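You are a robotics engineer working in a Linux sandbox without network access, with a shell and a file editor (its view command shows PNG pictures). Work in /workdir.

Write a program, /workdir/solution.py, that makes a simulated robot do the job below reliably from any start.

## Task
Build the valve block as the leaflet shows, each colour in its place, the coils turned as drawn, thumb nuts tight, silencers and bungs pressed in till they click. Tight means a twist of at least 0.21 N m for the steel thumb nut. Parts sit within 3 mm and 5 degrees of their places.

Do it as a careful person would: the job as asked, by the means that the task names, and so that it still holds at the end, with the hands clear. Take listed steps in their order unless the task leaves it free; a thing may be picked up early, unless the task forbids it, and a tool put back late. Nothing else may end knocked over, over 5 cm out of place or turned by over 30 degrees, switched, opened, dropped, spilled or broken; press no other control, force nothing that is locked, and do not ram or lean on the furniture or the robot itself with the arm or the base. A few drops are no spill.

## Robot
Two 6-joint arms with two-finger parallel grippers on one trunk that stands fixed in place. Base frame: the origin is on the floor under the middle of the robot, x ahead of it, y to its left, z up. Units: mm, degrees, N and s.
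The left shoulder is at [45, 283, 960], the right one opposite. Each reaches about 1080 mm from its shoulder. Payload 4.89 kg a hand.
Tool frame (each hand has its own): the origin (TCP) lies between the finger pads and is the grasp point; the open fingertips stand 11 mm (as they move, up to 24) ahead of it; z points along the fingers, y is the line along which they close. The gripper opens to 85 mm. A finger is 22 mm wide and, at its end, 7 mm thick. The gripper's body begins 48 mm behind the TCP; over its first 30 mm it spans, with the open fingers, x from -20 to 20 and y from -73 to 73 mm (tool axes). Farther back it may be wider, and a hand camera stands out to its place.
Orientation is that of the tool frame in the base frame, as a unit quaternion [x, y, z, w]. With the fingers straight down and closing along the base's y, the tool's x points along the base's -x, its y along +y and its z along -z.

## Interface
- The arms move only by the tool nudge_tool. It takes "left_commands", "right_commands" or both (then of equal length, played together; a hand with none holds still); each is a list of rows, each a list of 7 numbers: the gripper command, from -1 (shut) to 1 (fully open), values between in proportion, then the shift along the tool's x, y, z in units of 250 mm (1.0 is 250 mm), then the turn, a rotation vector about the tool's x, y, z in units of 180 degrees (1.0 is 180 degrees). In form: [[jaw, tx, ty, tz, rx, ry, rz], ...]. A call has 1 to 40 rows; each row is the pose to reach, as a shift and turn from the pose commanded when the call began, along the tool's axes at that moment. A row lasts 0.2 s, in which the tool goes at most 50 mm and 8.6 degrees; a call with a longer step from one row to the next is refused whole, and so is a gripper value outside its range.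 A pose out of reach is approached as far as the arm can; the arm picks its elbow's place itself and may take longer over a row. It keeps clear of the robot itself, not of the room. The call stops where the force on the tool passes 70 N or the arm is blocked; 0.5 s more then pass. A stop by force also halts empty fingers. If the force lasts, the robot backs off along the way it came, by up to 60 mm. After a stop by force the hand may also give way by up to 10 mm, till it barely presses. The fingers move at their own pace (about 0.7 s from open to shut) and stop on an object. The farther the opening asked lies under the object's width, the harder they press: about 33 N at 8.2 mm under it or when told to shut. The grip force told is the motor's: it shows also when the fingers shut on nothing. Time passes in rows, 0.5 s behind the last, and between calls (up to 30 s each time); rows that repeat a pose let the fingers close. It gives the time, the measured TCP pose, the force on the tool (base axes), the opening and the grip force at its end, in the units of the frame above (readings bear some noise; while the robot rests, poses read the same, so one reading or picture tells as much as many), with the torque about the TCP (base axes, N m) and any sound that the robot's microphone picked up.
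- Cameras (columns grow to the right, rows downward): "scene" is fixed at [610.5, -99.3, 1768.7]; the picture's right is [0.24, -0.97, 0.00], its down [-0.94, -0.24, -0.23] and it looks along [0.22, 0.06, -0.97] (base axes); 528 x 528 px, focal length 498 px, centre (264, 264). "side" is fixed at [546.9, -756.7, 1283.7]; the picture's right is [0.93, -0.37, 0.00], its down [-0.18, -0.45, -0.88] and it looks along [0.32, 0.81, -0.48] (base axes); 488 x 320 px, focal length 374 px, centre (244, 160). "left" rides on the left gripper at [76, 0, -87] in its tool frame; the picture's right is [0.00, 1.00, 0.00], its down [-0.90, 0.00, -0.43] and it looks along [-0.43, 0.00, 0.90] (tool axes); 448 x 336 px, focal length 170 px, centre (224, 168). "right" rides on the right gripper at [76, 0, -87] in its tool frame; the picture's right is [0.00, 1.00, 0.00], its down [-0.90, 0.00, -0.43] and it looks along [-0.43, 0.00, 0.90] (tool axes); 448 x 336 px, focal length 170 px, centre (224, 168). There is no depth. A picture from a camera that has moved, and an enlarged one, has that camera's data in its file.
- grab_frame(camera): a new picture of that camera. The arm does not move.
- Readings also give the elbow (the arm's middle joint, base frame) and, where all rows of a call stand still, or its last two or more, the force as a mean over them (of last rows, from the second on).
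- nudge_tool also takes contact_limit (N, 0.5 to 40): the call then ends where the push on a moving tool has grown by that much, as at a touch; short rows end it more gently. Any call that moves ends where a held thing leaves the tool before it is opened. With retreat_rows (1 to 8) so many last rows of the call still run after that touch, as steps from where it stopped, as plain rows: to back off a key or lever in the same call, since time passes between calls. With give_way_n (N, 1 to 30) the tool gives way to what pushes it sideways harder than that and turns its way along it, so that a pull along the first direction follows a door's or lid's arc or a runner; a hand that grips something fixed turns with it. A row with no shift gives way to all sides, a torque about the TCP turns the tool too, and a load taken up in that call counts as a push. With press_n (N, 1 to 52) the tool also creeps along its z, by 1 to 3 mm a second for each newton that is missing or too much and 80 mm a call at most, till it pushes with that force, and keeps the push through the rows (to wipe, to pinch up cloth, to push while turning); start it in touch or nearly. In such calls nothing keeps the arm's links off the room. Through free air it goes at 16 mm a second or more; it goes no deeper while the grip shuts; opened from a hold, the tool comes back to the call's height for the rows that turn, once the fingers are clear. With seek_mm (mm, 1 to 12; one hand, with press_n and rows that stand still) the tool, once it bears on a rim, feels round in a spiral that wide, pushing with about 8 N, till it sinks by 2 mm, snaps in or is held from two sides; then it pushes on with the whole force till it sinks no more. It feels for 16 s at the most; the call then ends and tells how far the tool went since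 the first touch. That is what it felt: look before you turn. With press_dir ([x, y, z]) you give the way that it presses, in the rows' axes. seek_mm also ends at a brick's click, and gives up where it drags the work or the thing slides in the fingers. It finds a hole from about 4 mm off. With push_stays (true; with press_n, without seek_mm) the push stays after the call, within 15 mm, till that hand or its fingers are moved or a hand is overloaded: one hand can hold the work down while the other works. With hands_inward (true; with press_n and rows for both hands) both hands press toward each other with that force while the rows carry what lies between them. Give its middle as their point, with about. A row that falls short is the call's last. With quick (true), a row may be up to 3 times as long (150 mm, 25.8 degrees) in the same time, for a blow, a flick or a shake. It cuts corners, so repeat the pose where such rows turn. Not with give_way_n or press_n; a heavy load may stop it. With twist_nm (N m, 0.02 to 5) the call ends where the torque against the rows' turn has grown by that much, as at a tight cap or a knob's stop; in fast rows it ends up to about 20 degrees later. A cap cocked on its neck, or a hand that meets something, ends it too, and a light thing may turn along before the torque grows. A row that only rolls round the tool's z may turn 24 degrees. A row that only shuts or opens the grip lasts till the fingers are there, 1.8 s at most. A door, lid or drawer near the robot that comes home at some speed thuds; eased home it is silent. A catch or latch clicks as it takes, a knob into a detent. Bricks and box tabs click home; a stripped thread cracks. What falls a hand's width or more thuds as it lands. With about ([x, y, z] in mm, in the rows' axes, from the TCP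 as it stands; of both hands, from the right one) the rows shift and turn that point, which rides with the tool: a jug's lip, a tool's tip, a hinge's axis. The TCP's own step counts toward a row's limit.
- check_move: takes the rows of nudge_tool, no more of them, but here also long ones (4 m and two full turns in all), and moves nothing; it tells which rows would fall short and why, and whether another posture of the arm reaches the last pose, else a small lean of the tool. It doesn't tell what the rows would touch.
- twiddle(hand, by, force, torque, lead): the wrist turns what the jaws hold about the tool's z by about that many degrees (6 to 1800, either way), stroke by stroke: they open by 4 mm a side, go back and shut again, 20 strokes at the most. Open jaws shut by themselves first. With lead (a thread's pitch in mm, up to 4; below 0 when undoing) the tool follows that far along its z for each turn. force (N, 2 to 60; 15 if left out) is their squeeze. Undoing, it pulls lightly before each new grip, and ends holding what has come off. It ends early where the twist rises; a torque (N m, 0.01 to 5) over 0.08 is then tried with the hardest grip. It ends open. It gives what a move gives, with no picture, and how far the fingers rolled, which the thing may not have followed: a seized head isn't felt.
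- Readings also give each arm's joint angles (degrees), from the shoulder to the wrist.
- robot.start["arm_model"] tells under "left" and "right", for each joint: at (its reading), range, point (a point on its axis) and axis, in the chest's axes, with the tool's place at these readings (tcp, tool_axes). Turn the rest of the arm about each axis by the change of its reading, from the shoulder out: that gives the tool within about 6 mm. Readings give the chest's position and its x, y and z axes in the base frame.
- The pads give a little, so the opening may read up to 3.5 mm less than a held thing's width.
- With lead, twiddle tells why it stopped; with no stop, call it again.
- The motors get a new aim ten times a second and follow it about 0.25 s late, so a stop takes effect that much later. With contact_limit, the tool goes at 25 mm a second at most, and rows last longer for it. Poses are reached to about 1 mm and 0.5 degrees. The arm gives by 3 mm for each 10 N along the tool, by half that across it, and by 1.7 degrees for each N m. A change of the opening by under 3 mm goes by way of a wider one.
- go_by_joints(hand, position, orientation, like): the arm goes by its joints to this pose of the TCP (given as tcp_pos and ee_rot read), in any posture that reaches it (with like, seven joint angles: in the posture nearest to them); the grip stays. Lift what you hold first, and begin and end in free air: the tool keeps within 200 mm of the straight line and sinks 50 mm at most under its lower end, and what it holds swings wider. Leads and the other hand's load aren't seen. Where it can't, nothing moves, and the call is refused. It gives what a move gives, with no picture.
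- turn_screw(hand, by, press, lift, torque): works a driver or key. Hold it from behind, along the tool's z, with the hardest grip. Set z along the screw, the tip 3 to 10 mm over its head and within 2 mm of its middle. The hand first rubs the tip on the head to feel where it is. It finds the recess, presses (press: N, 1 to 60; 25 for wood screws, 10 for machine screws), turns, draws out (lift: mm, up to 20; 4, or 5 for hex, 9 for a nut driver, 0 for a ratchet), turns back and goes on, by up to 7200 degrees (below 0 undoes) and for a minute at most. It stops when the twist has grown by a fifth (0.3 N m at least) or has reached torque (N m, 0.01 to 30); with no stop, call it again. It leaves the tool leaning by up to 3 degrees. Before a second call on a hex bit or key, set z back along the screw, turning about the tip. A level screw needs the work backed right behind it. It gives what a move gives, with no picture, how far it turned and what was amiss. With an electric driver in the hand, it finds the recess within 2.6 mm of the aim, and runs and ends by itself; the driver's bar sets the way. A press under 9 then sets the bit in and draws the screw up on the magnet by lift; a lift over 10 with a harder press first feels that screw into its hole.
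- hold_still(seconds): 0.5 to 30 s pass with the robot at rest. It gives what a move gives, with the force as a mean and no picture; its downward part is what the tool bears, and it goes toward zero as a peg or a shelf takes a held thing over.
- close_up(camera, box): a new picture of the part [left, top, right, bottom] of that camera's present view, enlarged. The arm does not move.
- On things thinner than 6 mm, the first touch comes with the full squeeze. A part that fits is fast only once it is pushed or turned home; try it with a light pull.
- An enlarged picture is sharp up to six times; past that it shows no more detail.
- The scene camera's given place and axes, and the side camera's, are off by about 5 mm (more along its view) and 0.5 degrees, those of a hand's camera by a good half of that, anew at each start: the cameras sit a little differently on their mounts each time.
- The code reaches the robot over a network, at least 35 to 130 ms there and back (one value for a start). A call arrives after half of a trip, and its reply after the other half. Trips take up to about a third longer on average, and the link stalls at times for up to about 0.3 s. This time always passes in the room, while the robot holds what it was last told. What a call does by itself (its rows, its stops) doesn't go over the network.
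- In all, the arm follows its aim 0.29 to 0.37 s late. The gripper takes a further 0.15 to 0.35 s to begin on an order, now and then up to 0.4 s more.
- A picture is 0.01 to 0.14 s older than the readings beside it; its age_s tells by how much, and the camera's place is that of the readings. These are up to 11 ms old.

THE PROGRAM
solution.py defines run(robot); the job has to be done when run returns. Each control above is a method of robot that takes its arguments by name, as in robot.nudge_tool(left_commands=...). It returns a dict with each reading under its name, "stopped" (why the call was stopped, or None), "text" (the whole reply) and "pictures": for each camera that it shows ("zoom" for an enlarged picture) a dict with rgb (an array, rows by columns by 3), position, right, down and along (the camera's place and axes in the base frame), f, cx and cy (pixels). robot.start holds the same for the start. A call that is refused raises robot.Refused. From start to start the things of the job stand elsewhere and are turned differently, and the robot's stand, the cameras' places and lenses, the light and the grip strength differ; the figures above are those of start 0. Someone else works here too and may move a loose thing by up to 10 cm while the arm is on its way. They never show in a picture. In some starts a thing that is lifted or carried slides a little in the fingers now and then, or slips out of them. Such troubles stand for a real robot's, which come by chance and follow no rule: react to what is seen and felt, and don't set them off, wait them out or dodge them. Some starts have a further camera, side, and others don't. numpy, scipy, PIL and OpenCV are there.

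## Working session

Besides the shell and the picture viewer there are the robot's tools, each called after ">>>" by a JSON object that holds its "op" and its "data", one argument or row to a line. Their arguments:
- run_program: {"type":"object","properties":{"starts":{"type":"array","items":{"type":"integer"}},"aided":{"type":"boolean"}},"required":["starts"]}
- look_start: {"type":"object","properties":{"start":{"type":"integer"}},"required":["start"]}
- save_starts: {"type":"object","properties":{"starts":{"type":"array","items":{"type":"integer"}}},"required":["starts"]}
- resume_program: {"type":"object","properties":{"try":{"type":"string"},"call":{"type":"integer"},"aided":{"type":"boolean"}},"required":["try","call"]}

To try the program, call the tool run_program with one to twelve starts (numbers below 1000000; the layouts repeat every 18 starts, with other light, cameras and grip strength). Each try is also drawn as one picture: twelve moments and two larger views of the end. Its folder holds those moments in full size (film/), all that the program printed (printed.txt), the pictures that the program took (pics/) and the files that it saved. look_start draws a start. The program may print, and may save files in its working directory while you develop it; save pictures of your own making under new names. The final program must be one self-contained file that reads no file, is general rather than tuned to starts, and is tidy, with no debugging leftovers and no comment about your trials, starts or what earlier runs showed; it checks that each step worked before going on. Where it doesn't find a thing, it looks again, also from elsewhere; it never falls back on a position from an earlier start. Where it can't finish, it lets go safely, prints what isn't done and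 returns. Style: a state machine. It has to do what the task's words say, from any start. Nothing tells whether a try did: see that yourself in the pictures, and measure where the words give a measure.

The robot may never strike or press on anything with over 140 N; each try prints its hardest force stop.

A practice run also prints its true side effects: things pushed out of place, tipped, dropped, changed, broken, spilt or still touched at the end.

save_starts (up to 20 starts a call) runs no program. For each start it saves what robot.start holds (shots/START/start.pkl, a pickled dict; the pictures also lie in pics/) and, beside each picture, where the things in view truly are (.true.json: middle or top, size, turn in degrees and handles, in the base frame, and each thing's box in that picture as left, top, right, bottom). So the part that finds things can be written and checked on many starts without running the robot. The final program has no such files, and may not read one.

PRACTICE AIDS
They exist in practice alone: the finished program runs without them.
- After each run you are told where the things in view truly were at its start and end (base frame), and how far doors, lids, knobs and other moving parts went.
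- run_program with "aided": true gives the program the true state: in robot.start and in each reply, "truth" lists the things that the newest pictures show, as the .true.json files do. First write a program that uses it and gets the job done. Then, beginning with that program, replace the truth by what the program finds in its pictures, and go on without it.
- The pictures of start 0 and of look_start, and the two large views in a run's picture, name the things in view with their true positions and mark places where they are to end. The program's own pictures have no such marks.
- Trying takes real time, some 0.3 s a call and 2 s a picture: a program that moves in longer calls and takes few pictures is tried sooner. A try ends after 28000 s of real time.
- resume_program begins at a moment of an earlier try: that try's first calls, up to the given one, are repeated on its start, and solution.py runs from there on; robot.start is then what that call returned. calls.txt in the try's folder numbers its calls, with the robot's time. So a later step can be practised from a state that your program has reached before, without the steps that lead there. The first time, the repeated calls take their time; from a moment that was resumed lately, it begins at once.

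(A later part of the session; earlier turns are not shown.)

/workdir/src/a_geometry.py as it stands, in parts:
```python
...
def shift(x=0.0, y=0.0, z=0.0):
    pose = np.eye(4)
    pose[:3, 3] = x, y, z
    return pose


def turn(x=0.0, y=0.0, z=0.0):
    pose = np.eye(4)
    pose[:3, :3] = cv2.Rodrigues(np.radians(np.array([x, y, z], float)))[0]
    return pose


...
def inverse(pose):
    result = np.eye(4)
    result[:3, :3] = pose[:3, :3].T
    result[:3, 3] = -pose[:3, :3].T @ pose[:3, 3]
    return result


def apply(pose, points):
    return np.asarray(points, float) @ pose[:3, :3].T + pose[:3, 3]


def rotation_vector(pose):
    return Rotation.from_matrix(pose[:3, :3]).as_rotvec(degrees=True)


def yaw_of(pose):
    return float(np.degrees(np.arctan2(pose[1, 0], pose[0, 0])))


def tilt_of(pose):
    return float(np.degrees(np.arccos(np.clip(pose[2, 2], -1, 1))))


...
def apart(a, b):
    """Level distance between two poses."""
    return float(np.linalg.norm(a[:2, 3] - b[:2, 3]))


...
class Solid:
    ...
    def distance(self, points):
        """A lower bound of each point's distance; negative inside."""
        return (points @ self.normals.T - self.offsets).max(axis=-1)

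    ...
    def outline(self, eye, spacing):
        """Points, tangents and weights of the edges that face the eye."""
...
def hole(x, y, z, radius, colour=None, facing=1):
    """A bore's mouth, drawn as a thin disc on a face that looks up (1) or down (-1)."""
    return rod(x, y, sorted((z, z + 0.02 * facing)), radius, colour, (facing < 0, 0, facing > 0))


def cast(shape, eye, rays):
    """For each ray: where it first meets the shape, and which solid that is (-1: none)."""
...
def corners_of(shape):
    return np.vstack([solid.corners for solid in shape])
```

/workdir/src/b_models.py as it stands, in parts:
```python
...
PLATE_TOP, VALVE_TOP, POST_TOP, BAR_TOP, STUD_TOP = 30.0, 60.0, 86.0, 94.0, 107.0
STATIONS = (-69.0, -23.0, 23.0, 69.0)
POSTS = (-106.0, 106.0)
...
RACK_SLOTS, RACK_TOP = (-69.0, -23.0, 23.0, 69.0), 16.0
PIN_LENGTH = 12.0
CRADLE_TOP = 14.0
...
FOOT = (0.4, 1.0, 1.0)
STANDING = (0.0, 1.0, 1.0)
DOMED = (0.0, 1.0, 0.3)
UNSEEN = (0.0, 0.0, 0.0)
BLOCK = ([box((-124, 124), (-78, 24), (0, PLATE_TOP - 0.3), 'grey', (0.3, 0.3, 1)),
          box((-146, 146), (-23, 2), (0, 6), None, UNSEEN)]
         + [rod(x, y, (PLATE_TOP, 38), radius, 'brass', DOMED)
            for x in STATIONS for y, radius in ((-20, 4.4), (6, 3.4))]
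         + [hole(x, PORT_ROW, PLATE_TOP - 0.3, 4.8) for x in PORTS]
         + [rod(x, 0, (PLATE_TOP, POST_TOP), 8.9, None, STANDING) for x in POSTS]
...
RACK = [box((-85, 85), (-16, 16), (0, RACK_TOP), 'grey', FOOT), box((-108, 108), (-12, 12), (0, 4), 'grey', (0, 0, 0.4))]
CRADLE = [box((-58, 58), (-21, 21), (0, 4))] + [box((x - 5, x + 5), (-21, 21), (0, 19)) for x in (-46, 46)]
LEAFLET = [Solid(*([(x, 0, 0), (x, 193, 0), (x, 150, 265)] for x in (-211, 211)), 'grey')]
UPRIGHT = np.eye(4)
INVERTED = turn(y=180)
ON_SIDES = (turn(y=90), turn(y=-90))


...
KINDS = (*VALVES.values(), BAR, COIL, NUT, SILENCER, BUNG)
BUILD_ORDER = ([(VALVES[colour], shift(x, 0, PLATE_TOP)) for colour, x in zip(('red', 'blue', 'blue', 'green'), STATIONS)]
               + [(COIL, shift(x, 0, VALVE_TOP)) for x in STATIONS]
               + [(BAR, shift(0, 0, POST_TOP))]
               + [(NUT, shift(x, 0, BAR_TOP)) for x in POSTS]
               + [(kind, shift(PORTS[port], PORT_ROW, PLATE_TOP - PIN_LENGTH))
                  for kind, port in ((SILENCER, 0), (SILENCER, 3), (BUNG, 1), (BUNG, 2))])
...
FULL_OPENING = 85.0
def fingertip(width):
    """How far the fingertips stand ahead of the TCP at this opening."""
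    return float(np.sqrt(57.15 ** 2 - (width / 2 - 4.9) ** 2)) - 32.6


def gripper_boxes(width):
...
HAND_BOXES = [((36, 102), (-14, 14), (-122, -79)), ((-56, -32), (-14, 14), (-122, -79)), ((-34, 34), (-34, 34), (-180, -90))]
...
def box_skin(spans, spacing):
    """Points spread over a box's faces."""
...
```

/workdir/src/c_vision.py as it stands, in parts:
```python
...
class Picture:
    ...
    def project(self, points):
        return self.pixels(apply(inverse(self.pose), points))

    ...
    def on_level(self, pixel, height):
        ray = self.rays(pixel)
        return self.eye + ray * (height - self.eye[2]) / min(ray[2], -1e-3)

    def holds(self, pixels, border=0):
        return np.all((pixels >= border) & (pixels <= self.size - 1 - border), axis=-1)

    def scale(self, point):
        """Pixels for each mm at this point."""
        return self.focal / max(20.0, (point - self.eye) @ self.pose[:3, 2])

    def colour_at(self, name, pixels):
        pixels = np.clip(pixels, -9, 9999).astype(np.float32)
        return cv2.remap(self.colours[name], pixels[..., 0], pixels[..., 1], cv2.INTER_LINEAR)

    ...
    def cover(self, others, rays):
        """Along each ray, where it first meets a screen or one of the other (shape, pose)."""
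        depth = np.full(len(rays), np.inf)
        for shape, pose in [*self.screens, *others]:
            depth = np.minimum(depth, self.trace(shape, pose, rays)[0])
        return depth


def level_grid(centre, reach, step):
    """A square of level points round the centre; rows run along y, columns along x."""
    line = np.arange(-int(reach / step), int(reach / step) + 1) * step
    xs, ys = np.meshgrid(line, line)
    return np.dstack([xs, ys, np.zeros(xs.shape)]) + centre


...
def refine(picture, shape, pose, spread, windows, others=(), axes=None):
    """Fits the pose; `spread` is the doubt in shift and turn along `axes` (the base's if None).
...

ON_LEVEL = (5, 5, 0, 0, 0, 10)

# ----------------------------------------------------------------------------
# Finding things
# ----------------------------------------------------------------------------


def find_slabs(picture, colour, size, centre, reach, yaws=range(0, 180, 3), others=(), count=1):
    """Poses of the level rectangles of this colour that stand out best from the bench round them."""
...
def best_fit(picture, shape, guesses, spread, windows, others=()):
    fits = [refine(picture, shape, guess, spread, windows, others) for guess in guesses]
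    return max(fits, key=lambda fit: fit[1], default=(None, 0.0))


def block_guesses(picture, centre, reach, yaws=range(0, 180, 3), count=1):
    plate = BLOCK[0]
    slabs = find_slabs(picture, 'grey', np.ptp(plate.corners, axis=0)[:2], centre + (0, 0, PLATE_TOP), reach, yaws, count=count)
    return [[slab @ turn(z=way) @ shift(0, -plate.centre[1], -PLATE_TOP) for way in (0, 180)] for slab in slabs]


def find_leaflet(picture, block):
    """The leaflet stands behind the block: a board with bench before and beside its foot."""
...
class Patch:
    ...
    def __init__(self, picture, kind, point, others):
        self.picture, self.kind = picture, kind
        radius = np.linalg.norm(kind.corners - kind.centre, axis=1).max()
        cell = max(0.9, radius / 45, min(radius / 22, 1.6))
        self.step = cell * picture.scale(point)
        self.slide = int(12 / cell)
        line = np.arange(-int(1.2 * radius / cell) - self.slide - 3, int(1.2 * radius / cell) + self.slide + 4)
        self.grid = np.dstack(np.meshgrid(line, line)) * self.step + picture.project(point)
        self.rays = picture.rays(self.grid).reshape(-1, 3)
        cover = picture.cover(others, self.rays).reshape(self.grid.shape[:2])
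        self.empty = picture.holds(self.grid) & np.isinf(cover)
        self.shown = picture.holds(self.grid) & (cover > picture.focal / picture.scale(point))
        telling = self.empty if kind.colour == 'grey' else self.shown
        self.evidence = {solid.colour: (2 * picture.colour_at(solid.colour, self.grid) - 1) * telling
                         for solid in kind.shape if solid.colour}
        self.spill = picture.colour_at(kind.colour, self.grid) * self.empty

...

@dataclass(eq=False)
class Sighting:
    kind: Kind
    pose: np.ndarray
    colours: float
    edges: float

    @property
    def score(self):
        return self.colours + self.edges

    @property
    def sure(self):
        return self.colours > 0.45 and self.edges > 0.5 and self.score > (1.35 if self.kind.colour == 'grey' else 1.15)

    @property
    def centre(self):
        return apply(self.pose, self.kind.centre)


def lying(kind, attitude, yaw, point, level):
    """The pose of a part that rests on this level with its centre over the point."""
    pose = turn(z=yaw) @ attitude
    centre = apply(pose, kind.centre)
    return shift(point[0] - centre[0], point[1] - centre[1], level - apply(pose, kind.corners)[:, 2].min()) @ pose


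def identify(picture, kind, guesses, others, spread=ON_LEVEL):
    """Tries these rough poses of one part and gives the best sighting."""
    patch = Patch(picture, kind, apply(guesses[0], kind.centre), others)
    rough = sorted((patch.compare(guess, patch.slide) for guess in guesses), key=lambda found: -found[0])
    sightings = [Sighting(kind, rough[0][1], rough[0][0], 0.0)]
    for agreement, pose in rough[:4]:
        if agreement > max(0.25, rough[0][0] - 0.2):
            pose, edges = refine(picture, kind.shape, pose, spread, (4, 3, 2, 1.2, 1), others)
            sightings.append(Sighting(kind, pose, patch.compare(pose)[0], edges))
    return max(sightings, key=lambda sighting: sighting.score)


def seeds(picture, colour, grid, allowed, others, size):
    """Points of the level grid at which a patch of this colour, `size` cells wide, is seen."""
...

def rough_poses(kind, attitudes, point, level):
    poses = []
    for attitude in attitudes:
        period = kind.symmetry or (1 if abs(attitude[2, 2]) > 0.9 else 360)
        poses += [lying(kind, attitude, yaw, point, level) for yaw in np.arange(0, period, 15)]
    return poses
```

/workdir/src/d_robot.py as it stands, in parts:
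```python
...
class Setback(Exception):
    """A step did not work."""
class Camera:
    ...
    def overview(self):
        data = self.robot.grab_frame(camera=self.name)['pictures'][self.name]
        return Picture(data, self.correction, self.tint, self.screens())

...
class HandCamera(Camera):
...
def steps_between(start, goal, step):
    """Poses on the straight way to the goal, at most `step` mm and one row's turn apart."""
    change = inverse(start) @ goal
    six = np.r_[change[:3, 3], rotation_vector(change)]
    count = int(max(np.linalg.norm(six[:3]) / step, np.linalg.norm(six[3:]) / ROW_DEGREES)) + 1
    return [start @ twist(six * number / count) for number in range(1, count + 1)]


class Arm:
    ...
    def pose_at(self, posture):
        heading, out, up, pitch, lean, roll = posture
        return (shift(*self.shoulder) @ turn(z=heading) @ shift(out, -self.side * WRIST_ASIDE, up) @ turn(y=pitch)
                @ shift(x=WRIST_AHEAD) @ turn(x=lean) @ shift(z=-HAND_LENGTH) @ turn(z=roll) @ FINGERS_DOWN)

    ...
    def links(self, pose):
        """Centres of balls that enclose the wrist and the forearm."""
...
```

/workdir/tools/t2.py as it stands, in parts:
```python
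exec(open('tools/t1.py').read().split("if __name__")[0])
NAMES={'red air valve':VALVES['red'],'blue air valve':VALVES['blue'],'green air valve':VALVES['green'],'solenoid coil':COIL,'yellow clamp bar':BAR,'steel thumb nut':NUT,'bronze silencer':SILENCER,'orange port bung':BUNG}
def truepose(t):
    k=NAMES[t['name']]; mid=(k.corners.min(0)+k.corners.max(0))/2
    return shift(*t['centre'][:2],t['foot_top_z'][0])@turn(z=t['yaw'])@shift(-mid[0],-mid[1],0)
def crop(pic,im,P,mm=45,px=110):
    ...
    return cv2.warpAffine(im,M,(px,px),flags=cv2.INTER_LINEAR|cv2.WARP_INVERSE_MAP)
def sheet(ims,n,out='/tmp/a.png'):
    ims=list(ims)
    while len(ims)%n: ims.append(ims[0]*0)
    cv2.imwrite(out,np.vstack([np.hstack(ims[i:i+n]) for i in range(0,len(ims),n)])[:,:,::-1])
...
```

```bash
cd /workdir && cat > src/e_cell.py <<'E'
# ----------------------------------------------------------------------------
# What is known about the bench and the things on it
# ----------------------------------------------------------------------------


class Obstacles:
    def __init__(self, things, level=-np.inf):
        self.level = level
        self.solids = [(solid, inverse(pose)) for shape, pose in things for solid in shape]
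        corners = [apply(pose, solid.corners) for shape, pose in things for solid in shape]
        self.lows = np.reshape([points.min(axis=0) for points in corners], (-1, 3))
        self.highs = np.reshape([points.max(axis=0) for points in corners], (-1, 3))

    def clearance(self, points, enough):
        """The least distance of the points from anything, up to `enough`."""
        least = min(enough, points[:, 2].min() - self.level)
        lows, highs = self.lows - enough, self.highs + enough
        for number in np.flatnonzero(np.all((lows < points.max(axis=0)) & (highs > points.min(axis=0)), axis=1)):
            near = points[np.all((points > lows[number]) & (points < highs[number]), axis=1)]
            solid, to_solid = self.solids[number]
            least = solid.distance(apply(to_solid, near)).min(initial=least)
        return least


@dataclass(eq=False)
class Part:
    kind: Kind
    pose: np.ndarray
    seen: bool = True

    @property
    def centre(self):
        return apply(self.pose, self.kind.centre)


class Cell:
    MAP_STEP = 5.0

    def __init__(self, block):
        self.block = block
        self.leaflet = self.rack = self.cradle = None
        self.loose, self.fitted = [], []
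        self.grid = self.surface = self.room = None
        self.clutter = []

    @property
    def level(self):
        return self.block[2, 3]

    def fixtures(self):
        poses = self.block, self.leaflet, self.rack, self.cradle
        return [(shape, pose) for shape, pose in zip((BLOCK, LEAFLET, RACK, CRADLE), poses) if pose is not None]

    def things(self, but=None, unseen=False):
        return self.fixtures() + [(part.kind.shape, part.pose) for part in self.fitted + self.loose
                                  if part is not but and (part.seen or unseen)]

    def lacks(self, kind):
        known = sum(part.kind is kind and part.seen for part in self.fitted + self.loose)
        return known < sum(needed is kind for needed, _ in BUILD_ORDER)

    def add(self, sighting):
        """Takes up a sure sighting, in place of a like part that was lost from view."""
        if sighting.sure and self.lacks(sighting.kind):
            lost = [part for part in self.loose if part.kind is sighting.kind and not part.seen]
            if lost:
                self.loose.remove(min(lost, key=lambda part: apart(part.pose, sighting.pose)))
            self.loose.append(Part(sighting.kind, sighting.pose))
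            if sighting.kind is BAR and self.cradle is None:
                self.cradle = shift(z=-CRADLE_TOP) @ sighting.pose

    def observe(self, picture, centre, reach):
        """Checks the known parts round this point, and looks there for those that are lacking."""
        for part in self.loose:
            others = self.things(but=part)
            if np.linalg.norm((part.centre - centre)[:2]) < reach and picture.shows(part.kind.shape[0], part.pose, others):
                sighting = identify(picture, part.kind, turned_copies(part.kind, part.pose), others)
                part.seen = sighting.sure
                part.pose = sighting.pose if sighting.sure else part.pose
        centre = np.r_[centre[:2], self.level]
        self._find_bar(picture, centre, reach)
        self._find_in_rack(picture, centre, reach)
        for colour in dict.fromkeys(kind.colour for kind in KINDS if kind is not BAR):
            self._find_lying(picture, centre, reach, [kind for kind in KINDS if kind.colour == colour])

    def _find_bar(self, picture, centre, reach):
        if self.lacks(BAR):
            size = np.ptp(BAR.corners, axis=0)
            for slab in find_slabs(picture, BAR.colour, size[:2], centre + (0, 0, CRADLE_TOP), reach, others=[(LEAFLET, self.leaflet)]):
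                cradled = self.cradle is None or apart(slab, self.cradle) < 35
                level = self.level + CRADLE_TOP * cradled
                point = picture.on_level(picture.project(slab[:3, 3]), level + BAR.centre[2])
                self.add(identify(picture, BAR, [lying(BAR, UPRIGHT, yaw_of(slab), point, level)], self.things()))

    def _find_in_rack(self, picture, centre, reach):
        slots = [] if self.rack is None else [self.rack @ shift(x, 0, RACK_TOP - PIN_LENGTH) for x in RACK_SLOTS]
        for slot in slots:
            if apart(slot, shift(*centre)) < reach and not any(part.seen and apart(part.pose, slot) < 15 for part in self.loose):
                self.add(max((identify(picture, kind, [slot], self.things()) for kind in (SILENCER, BUNG)),
                             key=lambda sighting: sighting.score))

    def _find_lying(self, picture, centre, reach, kinds):
        if not any(map(self.lacks, kinds)):
            return
        step = 2.0
        thickness = min(np.ptp(kind.shape[0].corners[:, 0]) for kind in kinds)
        grid = level_grid(centre + (0, 0, thickness / 2), reach, step)
        allowed = self.look_up(self.surface, grid) & (np.linalg.norm((grid - centre)[..., :2], axis=2) < reach)
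        for point in seeds(picture, kinds[0].colour, grid, allowed, self.things(), thickness / step):
            others = self.things()
            if any(map(self.lacks, kinds)) and np.isinf(picture.cover(others, point[None] - picture.eye)[0]):
                sightings = [identify(picture, kind, turned_copies(kind, lying(kind, attitude, 0, point, self.level)), others)
                             for kind in kinds for attitude in kind.attitudes]
                self.add(max(sightings, key=lambda sighting: sighting.score))

    def map_bench(self, picture):
        """Notes how far the bench goes, where it is bare, and what else stands on it."""
        self.grid = level_grid(self.block[:3, 3], 800, self.MAP_STEP)
        pixels = picture.project(self.grid)
        bare = ndimage.binary_opening(picture.colour_at('bench', pixels) > 0.5, np.ones((3, 3)))
        wide = cv2.findNonZero(ndimage.binary_opening(bare, np.ones((11, 11))).astype(np.uint8))
        if wide is None:
            raise Setback('the bench is not in view')
        top = cv2.fillConvexPoly(np.zeros(bare.shape, np.uint8), cv2.convexHull(wide), 1) > 0
        self.surface = top | ~picture.holds(pixels, 10)
        self.room = ndimage.distance_transform_edt(bare & top) * self.MAP_STEP
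        known = np.isfinite(picture.cover(self.things(), self.grid.reshape(-1, 3) - picture.eye)).reshape(bare.shape)
        unknown = ndimage.binary_erosion(top, iterations=4) & ~bare & ~ndimage.binary_dilation(known, iterations=4)
        labels, count = ndimage.label(unknown)
        self.clutter = []
        for label in range(1, count + 1):
            points = self.grid[labels == label]
            if len(points) > 150:
                (x, y), (length, width), yaw = cv2.minAreaRect(points[:, :2].astype(np.float32))
                lump = box((-length / 2, length / 2), (-width / 2, width / 2), (0, 60))
                self.clutter.append(([lump], shift(x, y, self.level) @ turn(z=yaw)))

    def look_up(self, chart, points):
        cells = np.clip(np.round((points - self.grid[0, 0]) / self.MAP_STEP).astype(int), 0, len(chart) - 1)
        return chart[cells[..., 1], cells[..., 0]]

    def lookouts(self, first, reach):
        """Points from which circles of this reach cover the bench, beginning with `first`."""
        points = level_grid(np.r_[first[:2], self.level], 1100, 1.35 * reach).reshape(-1, 3)
        beside = self.look_up(ndimage.distance_transform_edt(~self.surface), points) * self.MAP_STEP
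        points = points[(beside < 0.7 * reach) & (np.linalg.norm(points - self.block[:3, 3], axis=1) < 650)]
        return sorted(points, key=lambda point: np.linalg.norm(point - first))

    def free_spots(self, radius, shoulders, count=3):
        """Bare places on the bench, near the block and in easy reach of both arms."""
        points = self.grid[::3, ::3][self.room[::3, ::3] > radius]
        for shape, pose in self.things(unseen=True):
            points = points[shape[0].distance(apply(inverse(pose), points)) > radius]
        far = np.max([np.linalg.norm((points - shoulder)[:, :2], axis=1) for shoulder in shoulders], axis=0)
        spots = []
        for point in points[np.argsort(np.linalg.norm(points - self.block[:3, 3], axis=1) + 2 * np.maximum(far - 860, 0))]:
            if len(spots) < count and all(np.linalg.norm(point - spot) > 110 for spot in spots):
                spots.append(point)
        return spots


E
cat > src/f_plan.py <<'E'
# ----------------------------------------------------------------------------
# Planning grasps, views and ways
# ----------------------------------------------------------------------------

TRAVEL_HEIGHT = STUD_TOP + 20
FINGER_PLAY = 9.0
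PUT_DOWN_COST = 3.0


@lru_cache(maxsize=None)
def hand_skin(width):
    return np.vstack([box_skin(spans, 6.0) for spans in gripper_boxes(width)[:-1]]
                     + [box_skin(spans, 10.0) for spans in gripper_boxes(width)[-1:] + HAND_BOXES])


@dataclass(eq=False)
class Grasp:
    """`frame` has the tool's axes and lies between the pads, in the part's frame."""
    kind: Kind
    width: float
    frame: np.ndarray
    cost: float

    def tool(self, depth):
        """The tool's pose on the part, with the fingertips this far past the grasp's point."""
        return self.frame @ shift(z=depth - fingertip(self.width))

    @cached_property
    def skin(self):
        half, tip = self.width / 2, fingertip(self.width)
        shut_tips = [(x, side * y, tip) for x in (-11, -4, 4, 11) for y in (half, half + 7) for side in (-1, 1)]
        return np.vstack([hand_skin(self.width + FINGER_PLAY), shut_tips])

    @cached_property
    def depths(self):
        part = Obstacles([(self.kind.shape, UPRIGHT)])
        return [depth for depth in (15, 13, 11, 9, 7, 6, 5, 4, 3, 2, 1, 0, -1)
                if part.clearance(apply(self.tool(depth), hand_skin(self.width + FINGER_PLAY)), 3.5) >= 3.5]


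@lru_cache(maxsize=None)
def grasps_of(kind):
    return [Grasp(kind, width, shift(*point) @ turn(z=side + 90 * (axis == 0)) @ turn(y=angle) @ FINGERS_DOWN, cost)
            for axis, width, point, cost in kind.grips
            for side in ((0, 180) if kind.symmetry == 360 else (0,))
            for angle in np.arange(-180, 180, 7.5)]


def alike(kind, pose):
    """All poses in which the part looks as it does in this one."""
    return [pose @ turn(z=yaw) for yaw in np.arange(0, 360, kind.symmetry or 15)]


def is_above(pose, tool):
    return apart(pose, tool) < 15 and np.linalg.norm(rotation_vector(inverse(pose) @ tool)) < 12


@dataclass(eq=False)
class Hold:
    """A part's pose at one end of a transfer, and how well the hand fits there."""
    cost: float = np.inf
    pose: np.ndarray = None
    depth: float = 0.0


@dataclass(eq=False)
class Transfer:
    cost: float = np.inf
    arm: Arm = None
    grasp: Grasp = None
    source: np.ndarray = None
    goal: np.ndarray = None
    tool: np.ndarray = None   # the tool's pose in the part's frame
    part: Part = None
    seats: bool = False       # the goal is the part's seat, not a place on the bench


class Planner:
    """Plans for the cell as it stands, without the part that is to be moved."""

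    def __init__(self, cell, arms, part=None):
        self.cell, self.arms, self.part = cell, arms, part
        self.things = Obstacles(cell.things(but=part, unseen=True), cell.level)
        self.clutter = Obstacles(cell.clutter)
        self.resting = {arm: Obstacles([([box((-70, 260), (-80, 80), (-420, 30))], other.home)]) for arm, other in zip(arms, arms[::-1])}
        self.holds = {}

    def raised(self, tool, body):
        """The pose lifted till what rides with the tool passes over the block."""
        return shift(z=max(0.0, self.cell.level + TRAVEL_HEIGHT - apply(tool, body)[:, 2].min())) @ tool

    def arm_clearance(self, arm, tool):
        centres = arm.links(tool)
        return min(group.clearance(centres, LINK_RADIUS + 30) for group in (self.things, self.resting[arm])) - LINK_RADIUS

    def clearance(self, arm, tool, body):
        return min(self.arm_clearance(arm, tool),
                   *(group.clearance(apply(tool, body), 30) for group in (self.things, self.resting[arm])))

    def route(self, arm, start, goal, body):
        """Rows from one raised pose to another; where the direct way is not free, the arm draws in."""
        ends = arm.posture(start), arm.posture(goal)
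        needed = min(15, self.clearance(arm, start, body) - 2, self.clearance(arm, goal, body) - 2)
        for draw, rise in ((0, 0), (0.25, 0), (0.5, 40), (1, 80), (0.5, 200)):
            stops = [end + (0, draw * (220 - end[1]), rise, 0, 0, 0) for end in ends] if draw else []
            poses = [start]
            for first, last in zip([ends[0], *stops], [*stops, ends[1]]):
                change = np.abs(last - first)
                count = int(max(np.hypot(16 * change[0], np.hypot(*change[1:3])) / 38, change[[0, 3, 4, 5]].sum() / 7.5)) + 1
                for posture in np.linspace(first, last, count + 1)[1:]:
                    poses += steps_between(poses[-1], self.raised(arm.pose_at(posture), body), ROW_MM)
            if all(self.clearance(arm, pose, body) >= needed for pose in poses):
                return poses[1:]
        raise Setback(f'there is no free way for the {arm.name} arm')

    def views(self, arm, point, distance):
        """Raised tool poses from which the hand's camera looks at the point, with their costs."""
        body = hand_skin(FULL_OPENING)
        for yaw, tilt in itertools.product(range(0, 360, 20), (0, -20, 20, -40)):
            tool = shift(*point) @ turn(z=yaw) @ turn(y=tilt) @ FINGERS_DOWN @ shift(*-apply(HandCamera.MOUNT, (0, 0, distance)))
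            tool = self.raised(tool, body)
            cost = arm.strain(tool) + abs(tilt) / 40
            if cost < np.inf and self.clearance(arm, tool, body) > 18:
                yield cost, tool

    def hold(self, arm, grasp, pose):
        key = arm, grasp, pose.tobytes()
        if key not in self.holds:
            self.holds[key] = self._try_hold(arm, grasp, pose)
        return self.holds[key]

    def _try_hold(self, arm, grasp, pose):
        if arm.strain(pose @ grasp.tool(-1)) == np.inf:
            return Hold()
        for depth in grasp.depths:
            tool = pose @ grasp.tool(depth)
            skin = apply(tool, grasp.skin)
            if self.things.clearance(skin, 2) < 2:
                continue
            strain = max(arm.strain(tool), arm.strain(self.raised(tool, np.vstack([grasp.skin, apply(inverse(tool) @ pose, grasp.kind.corners)]))))
            room = self.arm_clearance(arm, tool) if strain < np.inf else 0
            if room > 6:
                cramp = (7 - self.things.clearance(skin + (0, 0, 5), 7)) / 2 + (30 - room) / 12 + 4 * (self.clutter.clearance(skin, 5) < 5)
                return Hold(strain + cramp, pose, depth)
        return Hold()

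    def best_hold(self, arm, grasp, choices, budget, at_hand=0.0):
        """The cheapest of the (cost, pose) choices; `at_hand` is added unless the hand is over it already."""
        best = Hold(budget)
        for cost, pose in sorted(choices, key=lambda choice: choice[0]):
            if cost >= best.cost:
                break
            hold = self.hold(arm, grasp, pose)
            cost += hold.cost
            if cost < best.cost and at_hand and not is_above(arm.aim, pose @ grasp.tool(hold.depth)):
                cost += at_hand
            if cost < best.cost:
                best = Hold(cost, pose, hold.depth)
        return best if best.pose is not None else Hold()

    def connect(self, kind, sources, goals, easy_tilt, budget=40.0):
        """The cheapest transfer from one of the sources to one of the (cost, pose) goals."""
        def tilt_cost(grasp, pose, easy):
            _, across, along = pose[2, :3] @ grasp.frame[:3, :3]
            return (np.degrees(np.arccos(min(-along, 1))) / easy) ** 2 if abs(across) < 0.2 and along < -0.45 else np.inf

        options = []
        for grasp in grasps_of(kind):
            picks = [(tilt_cost(grasp, pose, 35), pose) for pose in sources]
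            options.append((grasp.cost + min(cost for cost, _ in picks), grasp, picks))
        best = Transfer(budget)
        for least, grasp, picks in sorted(options, key=lambda option: option[0]):
            if least >= best.cost:
                break
            puts = [(cost + tilt_cost(grasp, pose, easy_tilt), pose) for cost, pose in goals]
            for arm in self.arms:
                cost = grasp.cost + 0.3 * arm.at_home
                pick = self.best_hold(arm, grasp, picks, best.cost - cost - min(cost for cost, _ in puts), at_hand=1.5)
                put = self.best_hold(arm, grasp, puts, best.cost - cost - pick.cost)
                depth = min(pick.depth, put.depth)
                cost += pick.cost + put.cost + max(0, 6 - depth) / 6
                if cost < best.cost:
                    best = Transfer(cost, arm, grasp, pick.pose, put.pose, grasp.tool(depth), self.part)
        return best if best.arm else Transfer()

    def to_seat(self, pose, seat):
        kind = self.part.kind
        transfer = self.connect(kind, alike(kind, pose), [(0, goal) for goal in alike(kind, seat)], kind.easy_tilt)
        transfer.seats = True
        return transfer

    def resting_poses(self, attitudes):
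        kind = self.part.kind
        radius = np.linalg.norm((kind.corners - kind.centre)[:, :2], axis=1).max()
        shoulders = [arm.shoulder for arm in self.arms]
        spots = self.cell.free_spots(radius + 45, shoulders) or self.cell.free_spots(radius + 15, shoulders)
        return [pose for spot in spots for attitude in attitudes
                for pose in turned_copies(kind, lying(kind, attitude, 0, spot, self.cell.level))[::2]]

    def to_bench(self, seat, attitudes):
        """A transfer to a free place, from which the part can be taken to its seat (if one is given)."""
        kind, goals = self.part.kind, []
        for pose in self.resting_poses(attitudes):
            onward = 0 if seat is None else self.to_seat(pose, seat).cost
            goals += [(PUT_DOWN_COST + onward, goal) for goal in alike(kind, pose) if onward < np.inf]
        return self.connect(kind, alike(kind, self.part.pose), goals, 45) if goals else Transfer()

    def next_transfer(self, seat):
        """Straight to the seat if that is easy, else by way of the bench."""
        best = self.to_seat(self.part.pose, seat)
        for worth_trying, attitudes in ((PUT_DOWN_COST + 4, self.part.kind.attitudes[:1]), (40, self.part.kind.attitudes[1:])):
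            if best.cost > worth_trying:
                best = min(best, self.to_bench(seat, attitudes), key=lambda transfer: transfer.cost)
        return best


E
python - <<'E'
s=open('src/b_models.py').read()
a=s.index("@dataclass(eq=False)\nclass Kind"); b=s.index("KINDS = ")
s=s[:a]+'''@dataclass(eq=False)
class Kind:
    """A sort of part, in a frame at the foot of its axis, turned as it sits on the block."""
    name: str
    shape: list
    colour: str
    grips: tuple             # (axis that the fingers close along, width, point between the pads, cost)
    attitudes: tuple         # how it can lie on the bench
    entry: float             # height over its seat at which it first meets its mate
    push: float              # force that seats it
    symmetry: float = 360.0  # the turn about z that leaves it alike; 0 for a round part
    easy_tilt: float = 18.0  # the hand's tilt up to which it is easy to fit
    clicks: bool = False

    def __post_init__(self):
        self.corners = corners_of(self.shape)
        self.centre = self.shape[0].centre
        self.radius = np.linalg.norm(self.corners - self.centre, axis=1).max()


def valve_kind(colour):
    shape = [box((-14, 14), (-32, 18), (0, 30), colour, FOOT), rod(0, 0, (30, 67), 5, None, DOMED),
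             rod(0, -24, (30, 32.5), 3.3, 'brass'), box((-10, 10), (-32.05, -32), (9, 22), None, UNSEEN)]
    grips = (1, 50, (0, -7, 19), 0), (0, 28, (0, -7, 19), 0.5)
    return Kind(colour + ' valve', shape, colour, grips, BOX_ATTITUDES, entry=8, push=16)


VALVES = {colour: valve_kind(colour) for colour in ('red', 'blue', 'green')}
COIL = Kind('coil',
            [box((-13, 13), (-15, 15), (0, 26), 'dark', FOOT), box((-8.8, 8.8), (15, 26.8), (4.5, 21.5), 'pale'),
             hole(0, 0, 26, 5.4, 'dark'), hole(0, 0, 0, 5.4, 'dark', -1), box((-10, 10), (-15.05, -15), (7, 19), None, UNSEEN)],
            'grey', ((1, 42, (0, 6, 14), 0), (0, 26, (0, 0, 17), 0.5)), BOX_ATTITUDES, entry=38, push=5)
BAR = Kind('clamp bar',
           [box((-121, 121), (-12, 12), (0, 8), 'yellow', FOOT)]
           + [hole(x, 0, 8, 5.9) for x in STATIONS] + [hole(x, 0, 8, 4.8) for x in POSTS],
           'yellow', tuple((1, 24, (x, 0, 3.2), abs(x) / 12) for x in (0, -23, 23, -46, 46, -69, 69)), (UPRIGHT,),
           entry=21, push=8, symmetry=180, easy_tilt=25)
NUT = Kind('thumb nut',
           [rod(0, 0, (4, 14.7), 13.8, None, (0.3, 0.6, 0)), rod(0, 0, (0, 4), 9, None, UNSEEN),
            hole(0, 0, 14.7, 13.8, 'grey'), hole(0, 0, 14.75, 5.1)],
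           'grey', ((1, 28, (0, 0, 9.5), 0),), (UPRIGHT,), entry=13, push=4, symmetry=0, easy_tilt=1)
SILENCER = Kind('silencer',
                [rod(0, 0, (21, 40.5), 6.9, 'bronze', STANDING, 5.4), rod(0, 0, (12, 21), 7.8, 'brass', FOOT),
                 rod(0, 0, (0, 12), 3.8, 'brass', (0.3, 1, 0))],
                'bronze', ((1, 16, (0, 0, 18.5), 0),), (turn(x=95),), entry=12, push=20, symmetry=0, clicks=True)
BUNG = Kind('bung',
            [rod(0, 0, (12, 27.7), 6.8, 'orange', FOOT), rod(0, 0, (0, 12), 3.8, 'orange', (0.3, 1, 0))],
            'orange', ((1, 14, (0, 0, 21), 0),), (turn(x=90), turn(x=180)), entry=12, push=20, symmetry=0, clicks=True)
'''+s[b:]
s=s.replace("""INVERTED = turn(y=180)
ON_SIDES = (turn(y=90), turn(y=-90))
""","""BOX_ATTITUDES = (UPRIGHT, turn(y=90), turn(y=-90), turn(x=90), turn(x=-90))
""")
open('src/b_models.py','w').write(s)

s=open('src/c_vision.py').read()
a=s.index("def rough_poses")
s=s[:a]+'''def turned_copies(kind, pose):
    """The pose, and the part turned on the spot to all the headings in which it looks different."""
    if kind is BAR or not kind.symmetry and abs(pose[2, 2]) > 0.9:
        return [pose]
    centre = apply(pose, kind.centre)
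    return [shift(*centre) @ turn(z=yaw) @ shift(*-centre) @ pose for yaw in range(0, 360, 15)]


'''
s=s.replace('''        return depth


def level_grid''','''        return depth

    def shows(self, solid, pose, others):
        """Whether the solid lies in the picture, with most of it in open view."""
        points = apply(pose, 0.8 * solid.corners + 0.2 * solid.centre)
        return bool(self.holds(self.project(points), 4).all() and np.mean(self.cover(others, points - self.eye) > 1) > 0.55)


def level_grid''')
s=s.replace("""        radius = np.linalg.norm(kind.corners - kind.centre, axis=1).max()
        cell""","""        radius = kind.radius
        cell""")
s=s.replace("def identify(picture, kind, guesses, others, spread=ON_LEVEL):","def identify(picture, kind, guesses, others):")
s=s.replace("pose, edges = refine(picture, kind.shape, pose, spread, (4, 3, 2, 1.2, 1), others)","pose, edges = refine(picture, kind.shape, pose, level_spread(kind, pose), (4, 3, 2, 1.2, 1), others)")
s=s.replace('''ON_LEVEL = (5, 5, 0, 0, 0, 10)
''','''ON_LEVEL = (5, 5, 0, 0, 0, 10)


def level_spread(kind, pose):
    return ON_LEVEL if kind.symmetry or abs(pose[2, 2]) < 0.9 else ON_LEVEL[:5] + (0,)

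''')
open('src/c_vision.py','w').write(s)
E
cat > tools/common.py <<'E'
import pickle,glob,time,sys,json,os
for f in sorted(glob.glob('/workdir/src/[a-g]_*.py')): exec(compile(open(f).read(),f,'exec'))
np.set_printoptions(suppress=True,linewidth=200,precision=2)
NAMES={'red air valve':VALVES['red'],'blue air valve':VALVES['blue'],'green air valve':VALVES['green'],'solenoid coil':COIL,'yellow clamp bar':BAR,'steel thumb nut':NUT,'bronze silencer':SILENCER,'orange port bung':BUNG}
BYNAME={k.name:k for k in KINDS}
def truepose(t):
    k=NAMES[t['name']]; mid=(k.corners.min(0)+k.corners.max(0))/2
    return shift(*t['centre'][:2],t['foot_top_z'][0])@turn(z=t['yaw'])@shift(-mid[0],-mid[1],0)
def trueblock(s):
    s%=18
    x,y,a=(840,-50,-90) if s in(1,2,3) else (840,-100,-90) if s in(8,15) else (806,-184,-45) if s in(10,12,14) else (735,-254,-45) if s==17 else (750,190,0) if s==7 else (840,0,-90)
    return shift(x,y,740)@turn(z=a)
def draw(im,pic,shape,pose,col=(255,0,255)):
    eye=apply(inverse(pose),pic.eye)
    p=np.concatenate([s.outline(eye,2/pic.scale(pose[:3,3]))[0] for s in shape])
    if len(p):
      for u in pic.project(apply(pose,p[cast(shape,eye,p-eye)[0]>.997])): cv2.circle(im,tuple(np.round(u).clip(-9,9999).astype(int)),0,col,-1)
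    return im
def crop(pic,im,P,mm=45,px=110):
    c=pic.project(P); s=pic.scale(P)*mm*2/px
    M=np.array([[s,0,c[0]-s*px/2],[0,s,c[1]-s*px/2]])
    return cv2.warpAffine(im,M,(px,px),flags=cv2.INTER_LINEAR|cv2.WARP_INVERSE_MAP)
def sheet(ims,n,out='/tmp/a.png'):
    ims=list(ims)
    while len(ims)%n: ims.append(ims[0]*0)
    cv2.imwrite(out,np.vstack([np.hstack(ims[i:i+n]) for i in range(0,len(ims),n)])[:,:,::-1])
def label(im,t,y=10):
    cv2.putText(im,t,(1,y),cv2.FONT_HERSHEY_SIMPLEX,.36,(0,0,0),2); cv2.putText(im,t,(1,y),cv2.FONT_HERSHEY_SIMPLEX,.36,(255,255,0),1); return im
class Still:
    def __init__(s,n): s.start=pickle.load(open(f'/workdir/shots/{n}/start.pkl','rb'))
    def hold_still(s,**k): return s.start
    def grab_frame(s,**k): return s.start
E
cat > tools/t3.py <<'E'
exec(open('/workdir/tools/common.py').read())
def setup(n):
    r=Still(n); arms=[Arm(r,'left'),Arm(r,'right')]; cam=Camera(r,'scene'); pic=cam.overview()
    cell=Cell(trueblock(n))
    seen=best_fit(pic,BLOCK,[g for gs in block_guesses(pic,cell.block[:3,3],60) for g in gs],(8,8,0,0,0,3),(8,6,4,3,2))[0]
    if seen is not None and apart(seen,cell.block)<25: cam.correction=inverse(pic.pose)@cell.block@inverse(seen)@pic.pose
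    pic=cam.overview()
    cell.leaflet=find_leaflet(pic,cell.block); cell.rack=cell.block@shift(-250,113); cell.cradle=cell.block@shift(240,103)
    T={(t['name'],tuple(t['centre'])):t for f in glob.glob(f'/workdir/shots/{n}/pics/*.true.json') for t in json.load(open(f))['things'] if t['name'] in NAMES}
    cell.loose=[Part(NAMES[t['name']],truepose(t)) for t in T.values()]
    cell.map_bench(pic)
    return cell,arms
def tl(t,p): return round(180-tilt_of(p@t.tool))
if __name__=='__main__':
  for n in map(int,sys.argv[1:]):
    cell,arms=setup(n); out=[]; t0=time.time()
    for kind,seat in BUILD_ORDER:
        seat=cell.block@seat
        for k in range(3):
            ts=[Planner(cell,arms,p).next_transfer(seat) for p in cell.loose if p.kind is kind]
            t=min(ts,key=lambda t:t.cost,default=Transfer())
            if not t.arm:
                out.append(kind.name+(' NONE!!' if ts else ' absent')); cell.fitted.append(Part(kind,seat)); break
            out.append('%s:%s%d w%d c%.0f%s'%(kind.name[:3],t.arm.name[0],tl(t,t.source),t.grasp.width,t.cost,'' if t.seats else '->'))
            t.part.pose=t.goal
            if t.seats: cell.loose.remove(t.part); cell.fitted.append(t.part); break
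    print(n,(inverse(cell.block)@cell.leaflet)[:2,3].round(),len(cell.clutter),'%.0fs'%(time.time()-t0),' | '.join(out),flush=True)
E
export OMP_NUM_THREADS=1 OPENBLAS_NUM_THREADS=1; (python tools/t3.py 0 1 2 3 4 5 6 7 8 > /tmp/o1 2>&1 & python tools/t3.py 9 10 11 12 13 14 15 16 17 > /tmp/o2 2>&1; wait; cat /tmp/o1 /tmp/o2)
```

```text
0 [ 56. 232.] 2 50s red:l0 w50 c2 | blu:l0 w50 c2 | blue valve NONE!! | gre:l15 w50 c3 | coi:l0 w42 c2 | coi:r15 w42 c3 | coi:r30 w42 c8-> | coi:r0 w42 c2 | coi:l22 w26 c10-> | coi:r0 w42 c2 | cla:r8 w24 c4 | thu:r0 w28 c6-> | thu:l0 w28 c2 | thu:r30 w28 c9-> | thu:r0 w28 c2 | sil:l8 w16 c2 | sil:l8 w16 c2 | bun:l8 w14 c2 | bun:l15 w14 c3
1 [ -7. 235.] 1 17s red:l0 w50 c2 | blu:l8 w50 c2 | blu:r30 w50 c7 | gre:l22 w50 c4 | coi:l0 w42 c2 | coi:r0 w42 c2 | coi:r22 w26 c6 | coi:r22 w42 c6 | cla:r0 w24 c3 | thu:r0 w28 c6-> | thu:l0 w28 c2 | thu:r0 w28 c2 | sil:l8 w16 c2 | sil:l8 w16 c3 | bun:l15 w14 c3 | bun:l15 w14 c3
2 [-43. 160.] 0 26s red:l0 w50 c2 | blu:l8 w50 c2 | blu:l15 w50 c3 | gre:l15 w50 c4 | coi:l0 w42 c2 | coi:r0 w42 c2 | coi:r0 w42 c2 | coil NONE!! | cla:r0 w24 c3 | thu:l0 w28 c2 | thu:r0 w28 c2 | sil:l8 w16 c2 | sil:l8 w16 c3 | bun:l15 w14 c3 | bun:l15 w14 c3
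3 [-27. 240.] 1 66s red:r0 w28 c16-> | red:r37 w50 c11 | blu:r8 w50 c2 | blue valve NONE!! | gre:r0 w50 c2 | coi:r8 w42 c2 | coi:r0 w42 c2 | coi:r22 w42 c5 | coil NONE!! | cla:r0 w24 c3 | thu:l0 w28 c2 | thu:r0 w28 c2 | sil:l8 w16 c2 | sil:l8 w16 c3 | bun:l15 w14 c3 | bun:l15 w14 c3
4 [-84. 243.] 3 20s red:l0 w50 c2 | blu:l38 w28 c9-> | blu:l0 w50 c2 | blu:r23 w28 c9-> | blu:r0 w50 c2 | gre:r0 w50 c2 | coi:l0 w42 c2 | coi:l0 w42 c2 | coi:r0 w42 c2 | coi:l0 w26 c7-> | coi:r0 w42 c2 | cla:r8 w24 c4 | thu:r0 w28 c6-> | thu:l0 w28 c2 | thu:r15 w28 c7-> | thu:r0 w28 c2 | sil:l8 w16 c2 | sil:l8 w16 c2 | bun:l8 w14 c2 | bun:l15 w14 c3
5 [134. 240.] 2 45s red:l22 w28 c8-> | red:l0 w50 c2 | blu:l0 w50 c2 | blu:l8 w50 c2 | gre:l15 w50 c3 | coi:l0 w42 c2 | coi:l0 w42 c2 | coi:r30 w26 c8 | coil NONE!! | cla:r8 w24 c4 | thu:r0 w28 c6-> | thu:l0 w28 c2 | thu:r0 w28 c2 | sil:l8 w16 c2 | sil:l8 w16 c2 | bun:l8 w14 c2 | bun:l15 w14 c3
6 [-56. 166.] 3 13s red:l0 w50 c2 | blu:l0 w50 c2 | blu:r15 w50 c7 | gre:r0 w50 c2 | coi:l0 w42 c2 | coi:r8 w42 c3 | coi:r0 w42 c2 | coi:r0 w42 c2 | cla:r8 w24 c4 | thu:r8 w28 c6-> | thu:l0 w28 c2 | thu:r22 w28 c7-> | thu:r0 w28 c2 | sil:l8 w16 c2 | sil:l8 w16 c2 | bung absent | bung absent
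7 [  3. 216.] 2 30s red:l8 w28 c7-> | red:l0 w50 c2 | blu:r8 w50 c2 | blu:l0 w50 c3 | gre:l0 w50 c2 | coi:l0 w42 c2 | coi:l8 w42 c2 | coi:l8 w26 c5 | coi:l38 w42 c11-> | coi:l0 w42 c2 | cla:l8 w24 c5 | thu:l0 w28 c3 | thu:l30 w28 c10-> | thu:l0 w28 c2 | sil:l0 w16 c2 | sil:l0 w16 c2 | bun:l0 w14 c2 | bun:l0 w14 c2
8 [-41. 223.] 0 31s red:l8 w50 c2 | blu:r0 w50 c2 | blu:r0 w50 c2 | gre:r0 w50 c3 | coi:r0 w42 c2 | coi:r0 w42 c2 | coi:r0 w26 c5 | coi:l37 w42 c13-> | coi:r0 w42 c2 | cla:r0 w24 c3 | thu:r0 w28 c2 | thu:r0 w28 c2 | sil:l8 w16 c3 | sil:l15 w16 c3 | bun:l15 w14 c3 | bun:l15 w14 c3
9 [ 29. 222.] 2 24s red:l30 w28 c9-> | red:l0 w50 c2 | blu:l0 w50 c2 | blu:l8 w50 c2 | gre:l15 w50 c3 | coi:r15 w42 c3 | coi:r8 w42 c3 | coi:r0 w26 c4 | coi:l22 w26 c10-> | coi:r0 w42 c2 | cla:r8 w24 c4 | thu:r0 w28 c6-> | thu:l0 w28 c2 | thu:r0 w28 c2 | sil:l8 w16 c2 | sil:l8 w16 c2 | bun:l8 w14 c2 | bun:l15 w14 c3
10 [-101.  206.] 1 70s red:r0 w50 c6 | blu:r0 w50 c10 | blu:r0 w50 c6 | gre:r0 w50 c2 | coi:r0 w42 c2 | coi:r0 w42 c2 | coi:r0 w42 c6 | coi:r30 w26 c8-> | coi:r0 w42 c2 | clamp bar NONE!! | thu:r0 w28 c3 | thu:r15 w28 c7-> | thu:r0 w28 c2 | sil:r0 w16 c6 | sil:r0 w16 c2 | bun:r0 w14 c6 | bun:r0 w14 c6
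11 [ 62. 202.] 3 32s red:r38 w28 c10-> | red:l0 w50 c2 | blu:l0 w50 c2 | blu:l45 w28 c11-> | blu:r0 w50 c2 | gre:l15 w50 c3 | coi:l0 w42 c2 | coi:r15 w42 c2 | coi:r0 w42 c2 | coi:r0 w42 c2 | cla:r8 w24 c4 | thu:r0 w28 c6-> | thu:l0 w28 c2 | thu:r15 w28 c12-> | thu:r0 w28 c2 | sil:l8 w16 c2 | sil:l8 w16 c2 | bun:l8 w14 c2 | bun:l15 w14 c3
12 [-39. 238.] 1 25s red:r0 w50 c2 | blu:r0 w50 c2 | blu:r15 w50 c4 | gre:r0 w50 c2 | coi:r0 w42 c2 | coi:r0 w42 c2 | coi:r15 w42 c4 | coil NONE!! | clamp bar NONE!! | thu:r0 w28 c2 | thu:r15 w28 c7-> | thu:r0 w28 c2 | sil:r0 w16 c2 | sil:r0 w16 c2 | bun:r0 w14 c2 | bun:r0 w14 c2
13 [ 78. 236.] 0 15s red:l0 w50 c2 | blu:l0 w50 c2 | blu:r15 w50 c4 | gre:l15 w50 c3 | coi:l8 w42 c2 | coi:r15 w42 c2 | coi:r0 w42 c2 | coi:r30 w26 c9-> | coi:r0 w42 c2 | cla:r8 w24 c4 | thu:l0 w28 c2 | thu:r15 w28 c7-> | thu:r0 w28 c2 | sil:l8 w16 c2 | sil:l8 w16 c2 | bun:l8 w14 c2 | bun:l15 w14 c3
14 [-19. 221.] 1 59s red:r0 w50 c2 | blu:r0 w50 c2 | blu:r0 w50 c2 | gre:l0 w50 c6-> | gre:r0 w50 c2 | coi:r0 w42 c2 | coi:r0 w42 c2 | coi:r8 w42 c2 | coil NONE!! | clamp bar NONE!! | thu:r0 w28 c2 | thu:r8 w28 c7-> | thu:r0 w28 c2 | sil:r0 w16 c2 | sil:r0 w16 c2 | bun:r0 w14 c2 | bun:r0 w14 c2
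15 [-75. 202.] 2 17s red:l8 w50 c2 | blu:r15 w50 c3 | blu:r0 w28 c6-> | blu:r0 w50 c2 | gre:r0 w50 c2 | coi:r0 w42 c2 | coi:r15 w42 c2 | coi:r22 w42 c4 | coi:r0 w42 c2 | cla:r0 w24 c3 | thu:r0 w28 c2 | thu:r0 w28 c2 | sil:l8 w16 c3 | sil:l15 w16 c3 | bun:l15 w14 c3 | bun:l15 w14 c3
16 [ 30. 238.] 1 31s red:l0 w50 c2 | blu:r8 w50 c8-> | blu:l0 w50 c2 | blu:r30 w28 c11-> | blu:r0 w50 c2 | gre:l8 w50 c4 | coi:l0 w42 c2 | coi:l0 w42 c5 | coi:r0 w26 c6 | coi:r30 w42 c8-> | coi:r0 w42 c2 | cla:r8 w24 c4 | thu:r0 w28 c6-> | thu:l0 w28 c2 | thu:r0 w28 c2 | sil:l8 w16 c2 | sil:l8 w16 c2 | bun:l8 w14 c2 | bun:l15 w14 c3
17 [ 38. 249.] 2 99s red:r0 w50 c10 | blu:r0 w50 c6 | blu:r0 w50 c10 | gre:r0 w50 c6 | coi:r0 w42 c2 | coi:r0 w42 c2 | coi:r0 w42 c2 | coi:r38 w42 c9-> | coi:r0 w42 c2 | cla:r8 w24 c4 | thu:r0 w28 c2 | thu:r0 w28 c2 | sil:r0 w16 c6 | sil:r0 w16 c6 | bun:r0 w14 c6 | bun:r0 w14 c6
```

```bash
cd /workdir && cat > /tmp/c.py <<'E'
exec(open('/workdir/tools/t3.py').read().split("if __name__")[0])
ims=[]
for n in (0,2,3,5,10,12,14,17):
    cell,arms=setup(n)
    im=np.full((400,520,3),255,np.uint8); P=lambda p:np.c_[260-(p[:,1]-cell.block[1,3])*.5,650-p[:,0]*.5].round().astype(np.int32)
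    for (sh,po),col in [(t,(200,200,255)) for t in cell.clutter]+[(t,(0,0,0)) for t in cell.things()]:
        for s in sh[:3]: cv2.polylines(im,[cv2.convexHull(P(apply(po,s.corners)))],True,col)
    for a in arms:
        for r in(925,1050): cv2.circle(im,tuple(P(a.shoulder[None])[0]),r//2,(0,200,0))
    for p in cell.loose:
        if p.kind in(SILENCER,BUNG): continue
        pl=Planner(cell,arms,p)
        t=pl.to_bench(None,[UPRIGHT])
        if t.cost>10: cv2.circle(im,tuple(P(p.centre[None])[0]),22,(255,0,0)); print(n,p.kind.name,p.pose[:2,3],round(yaw_of(p.pose)),t.cost)
    ims.append(label(im,str(n)))
sheet(ims,3)
E
python /tmp/c.py
```

```text
0 blue valve [1081.37  225.51] 22 inf
0 clamp bar [ 943. -240.] -90 inf
2 clamp bar [ 943. -290.] -90 inf
3 blue valve [881.73  25.01] -174 inf
3 coil [889.8  -93.93] -33 inf
3 clamp bar [ 943. -290.] -90 inf
5 clamp bar [ 943. -240.] -90 inf
10 clamp bar [1049. -281.] -45 inf
12 clamp bar [1049. -281.] -45 inf
14 coil [1108.07 -222.37] -42 inf
14 clamp bar [1049. -281.] -45 inf
17 clamp bar [ 978. -351.] -45 inf
```

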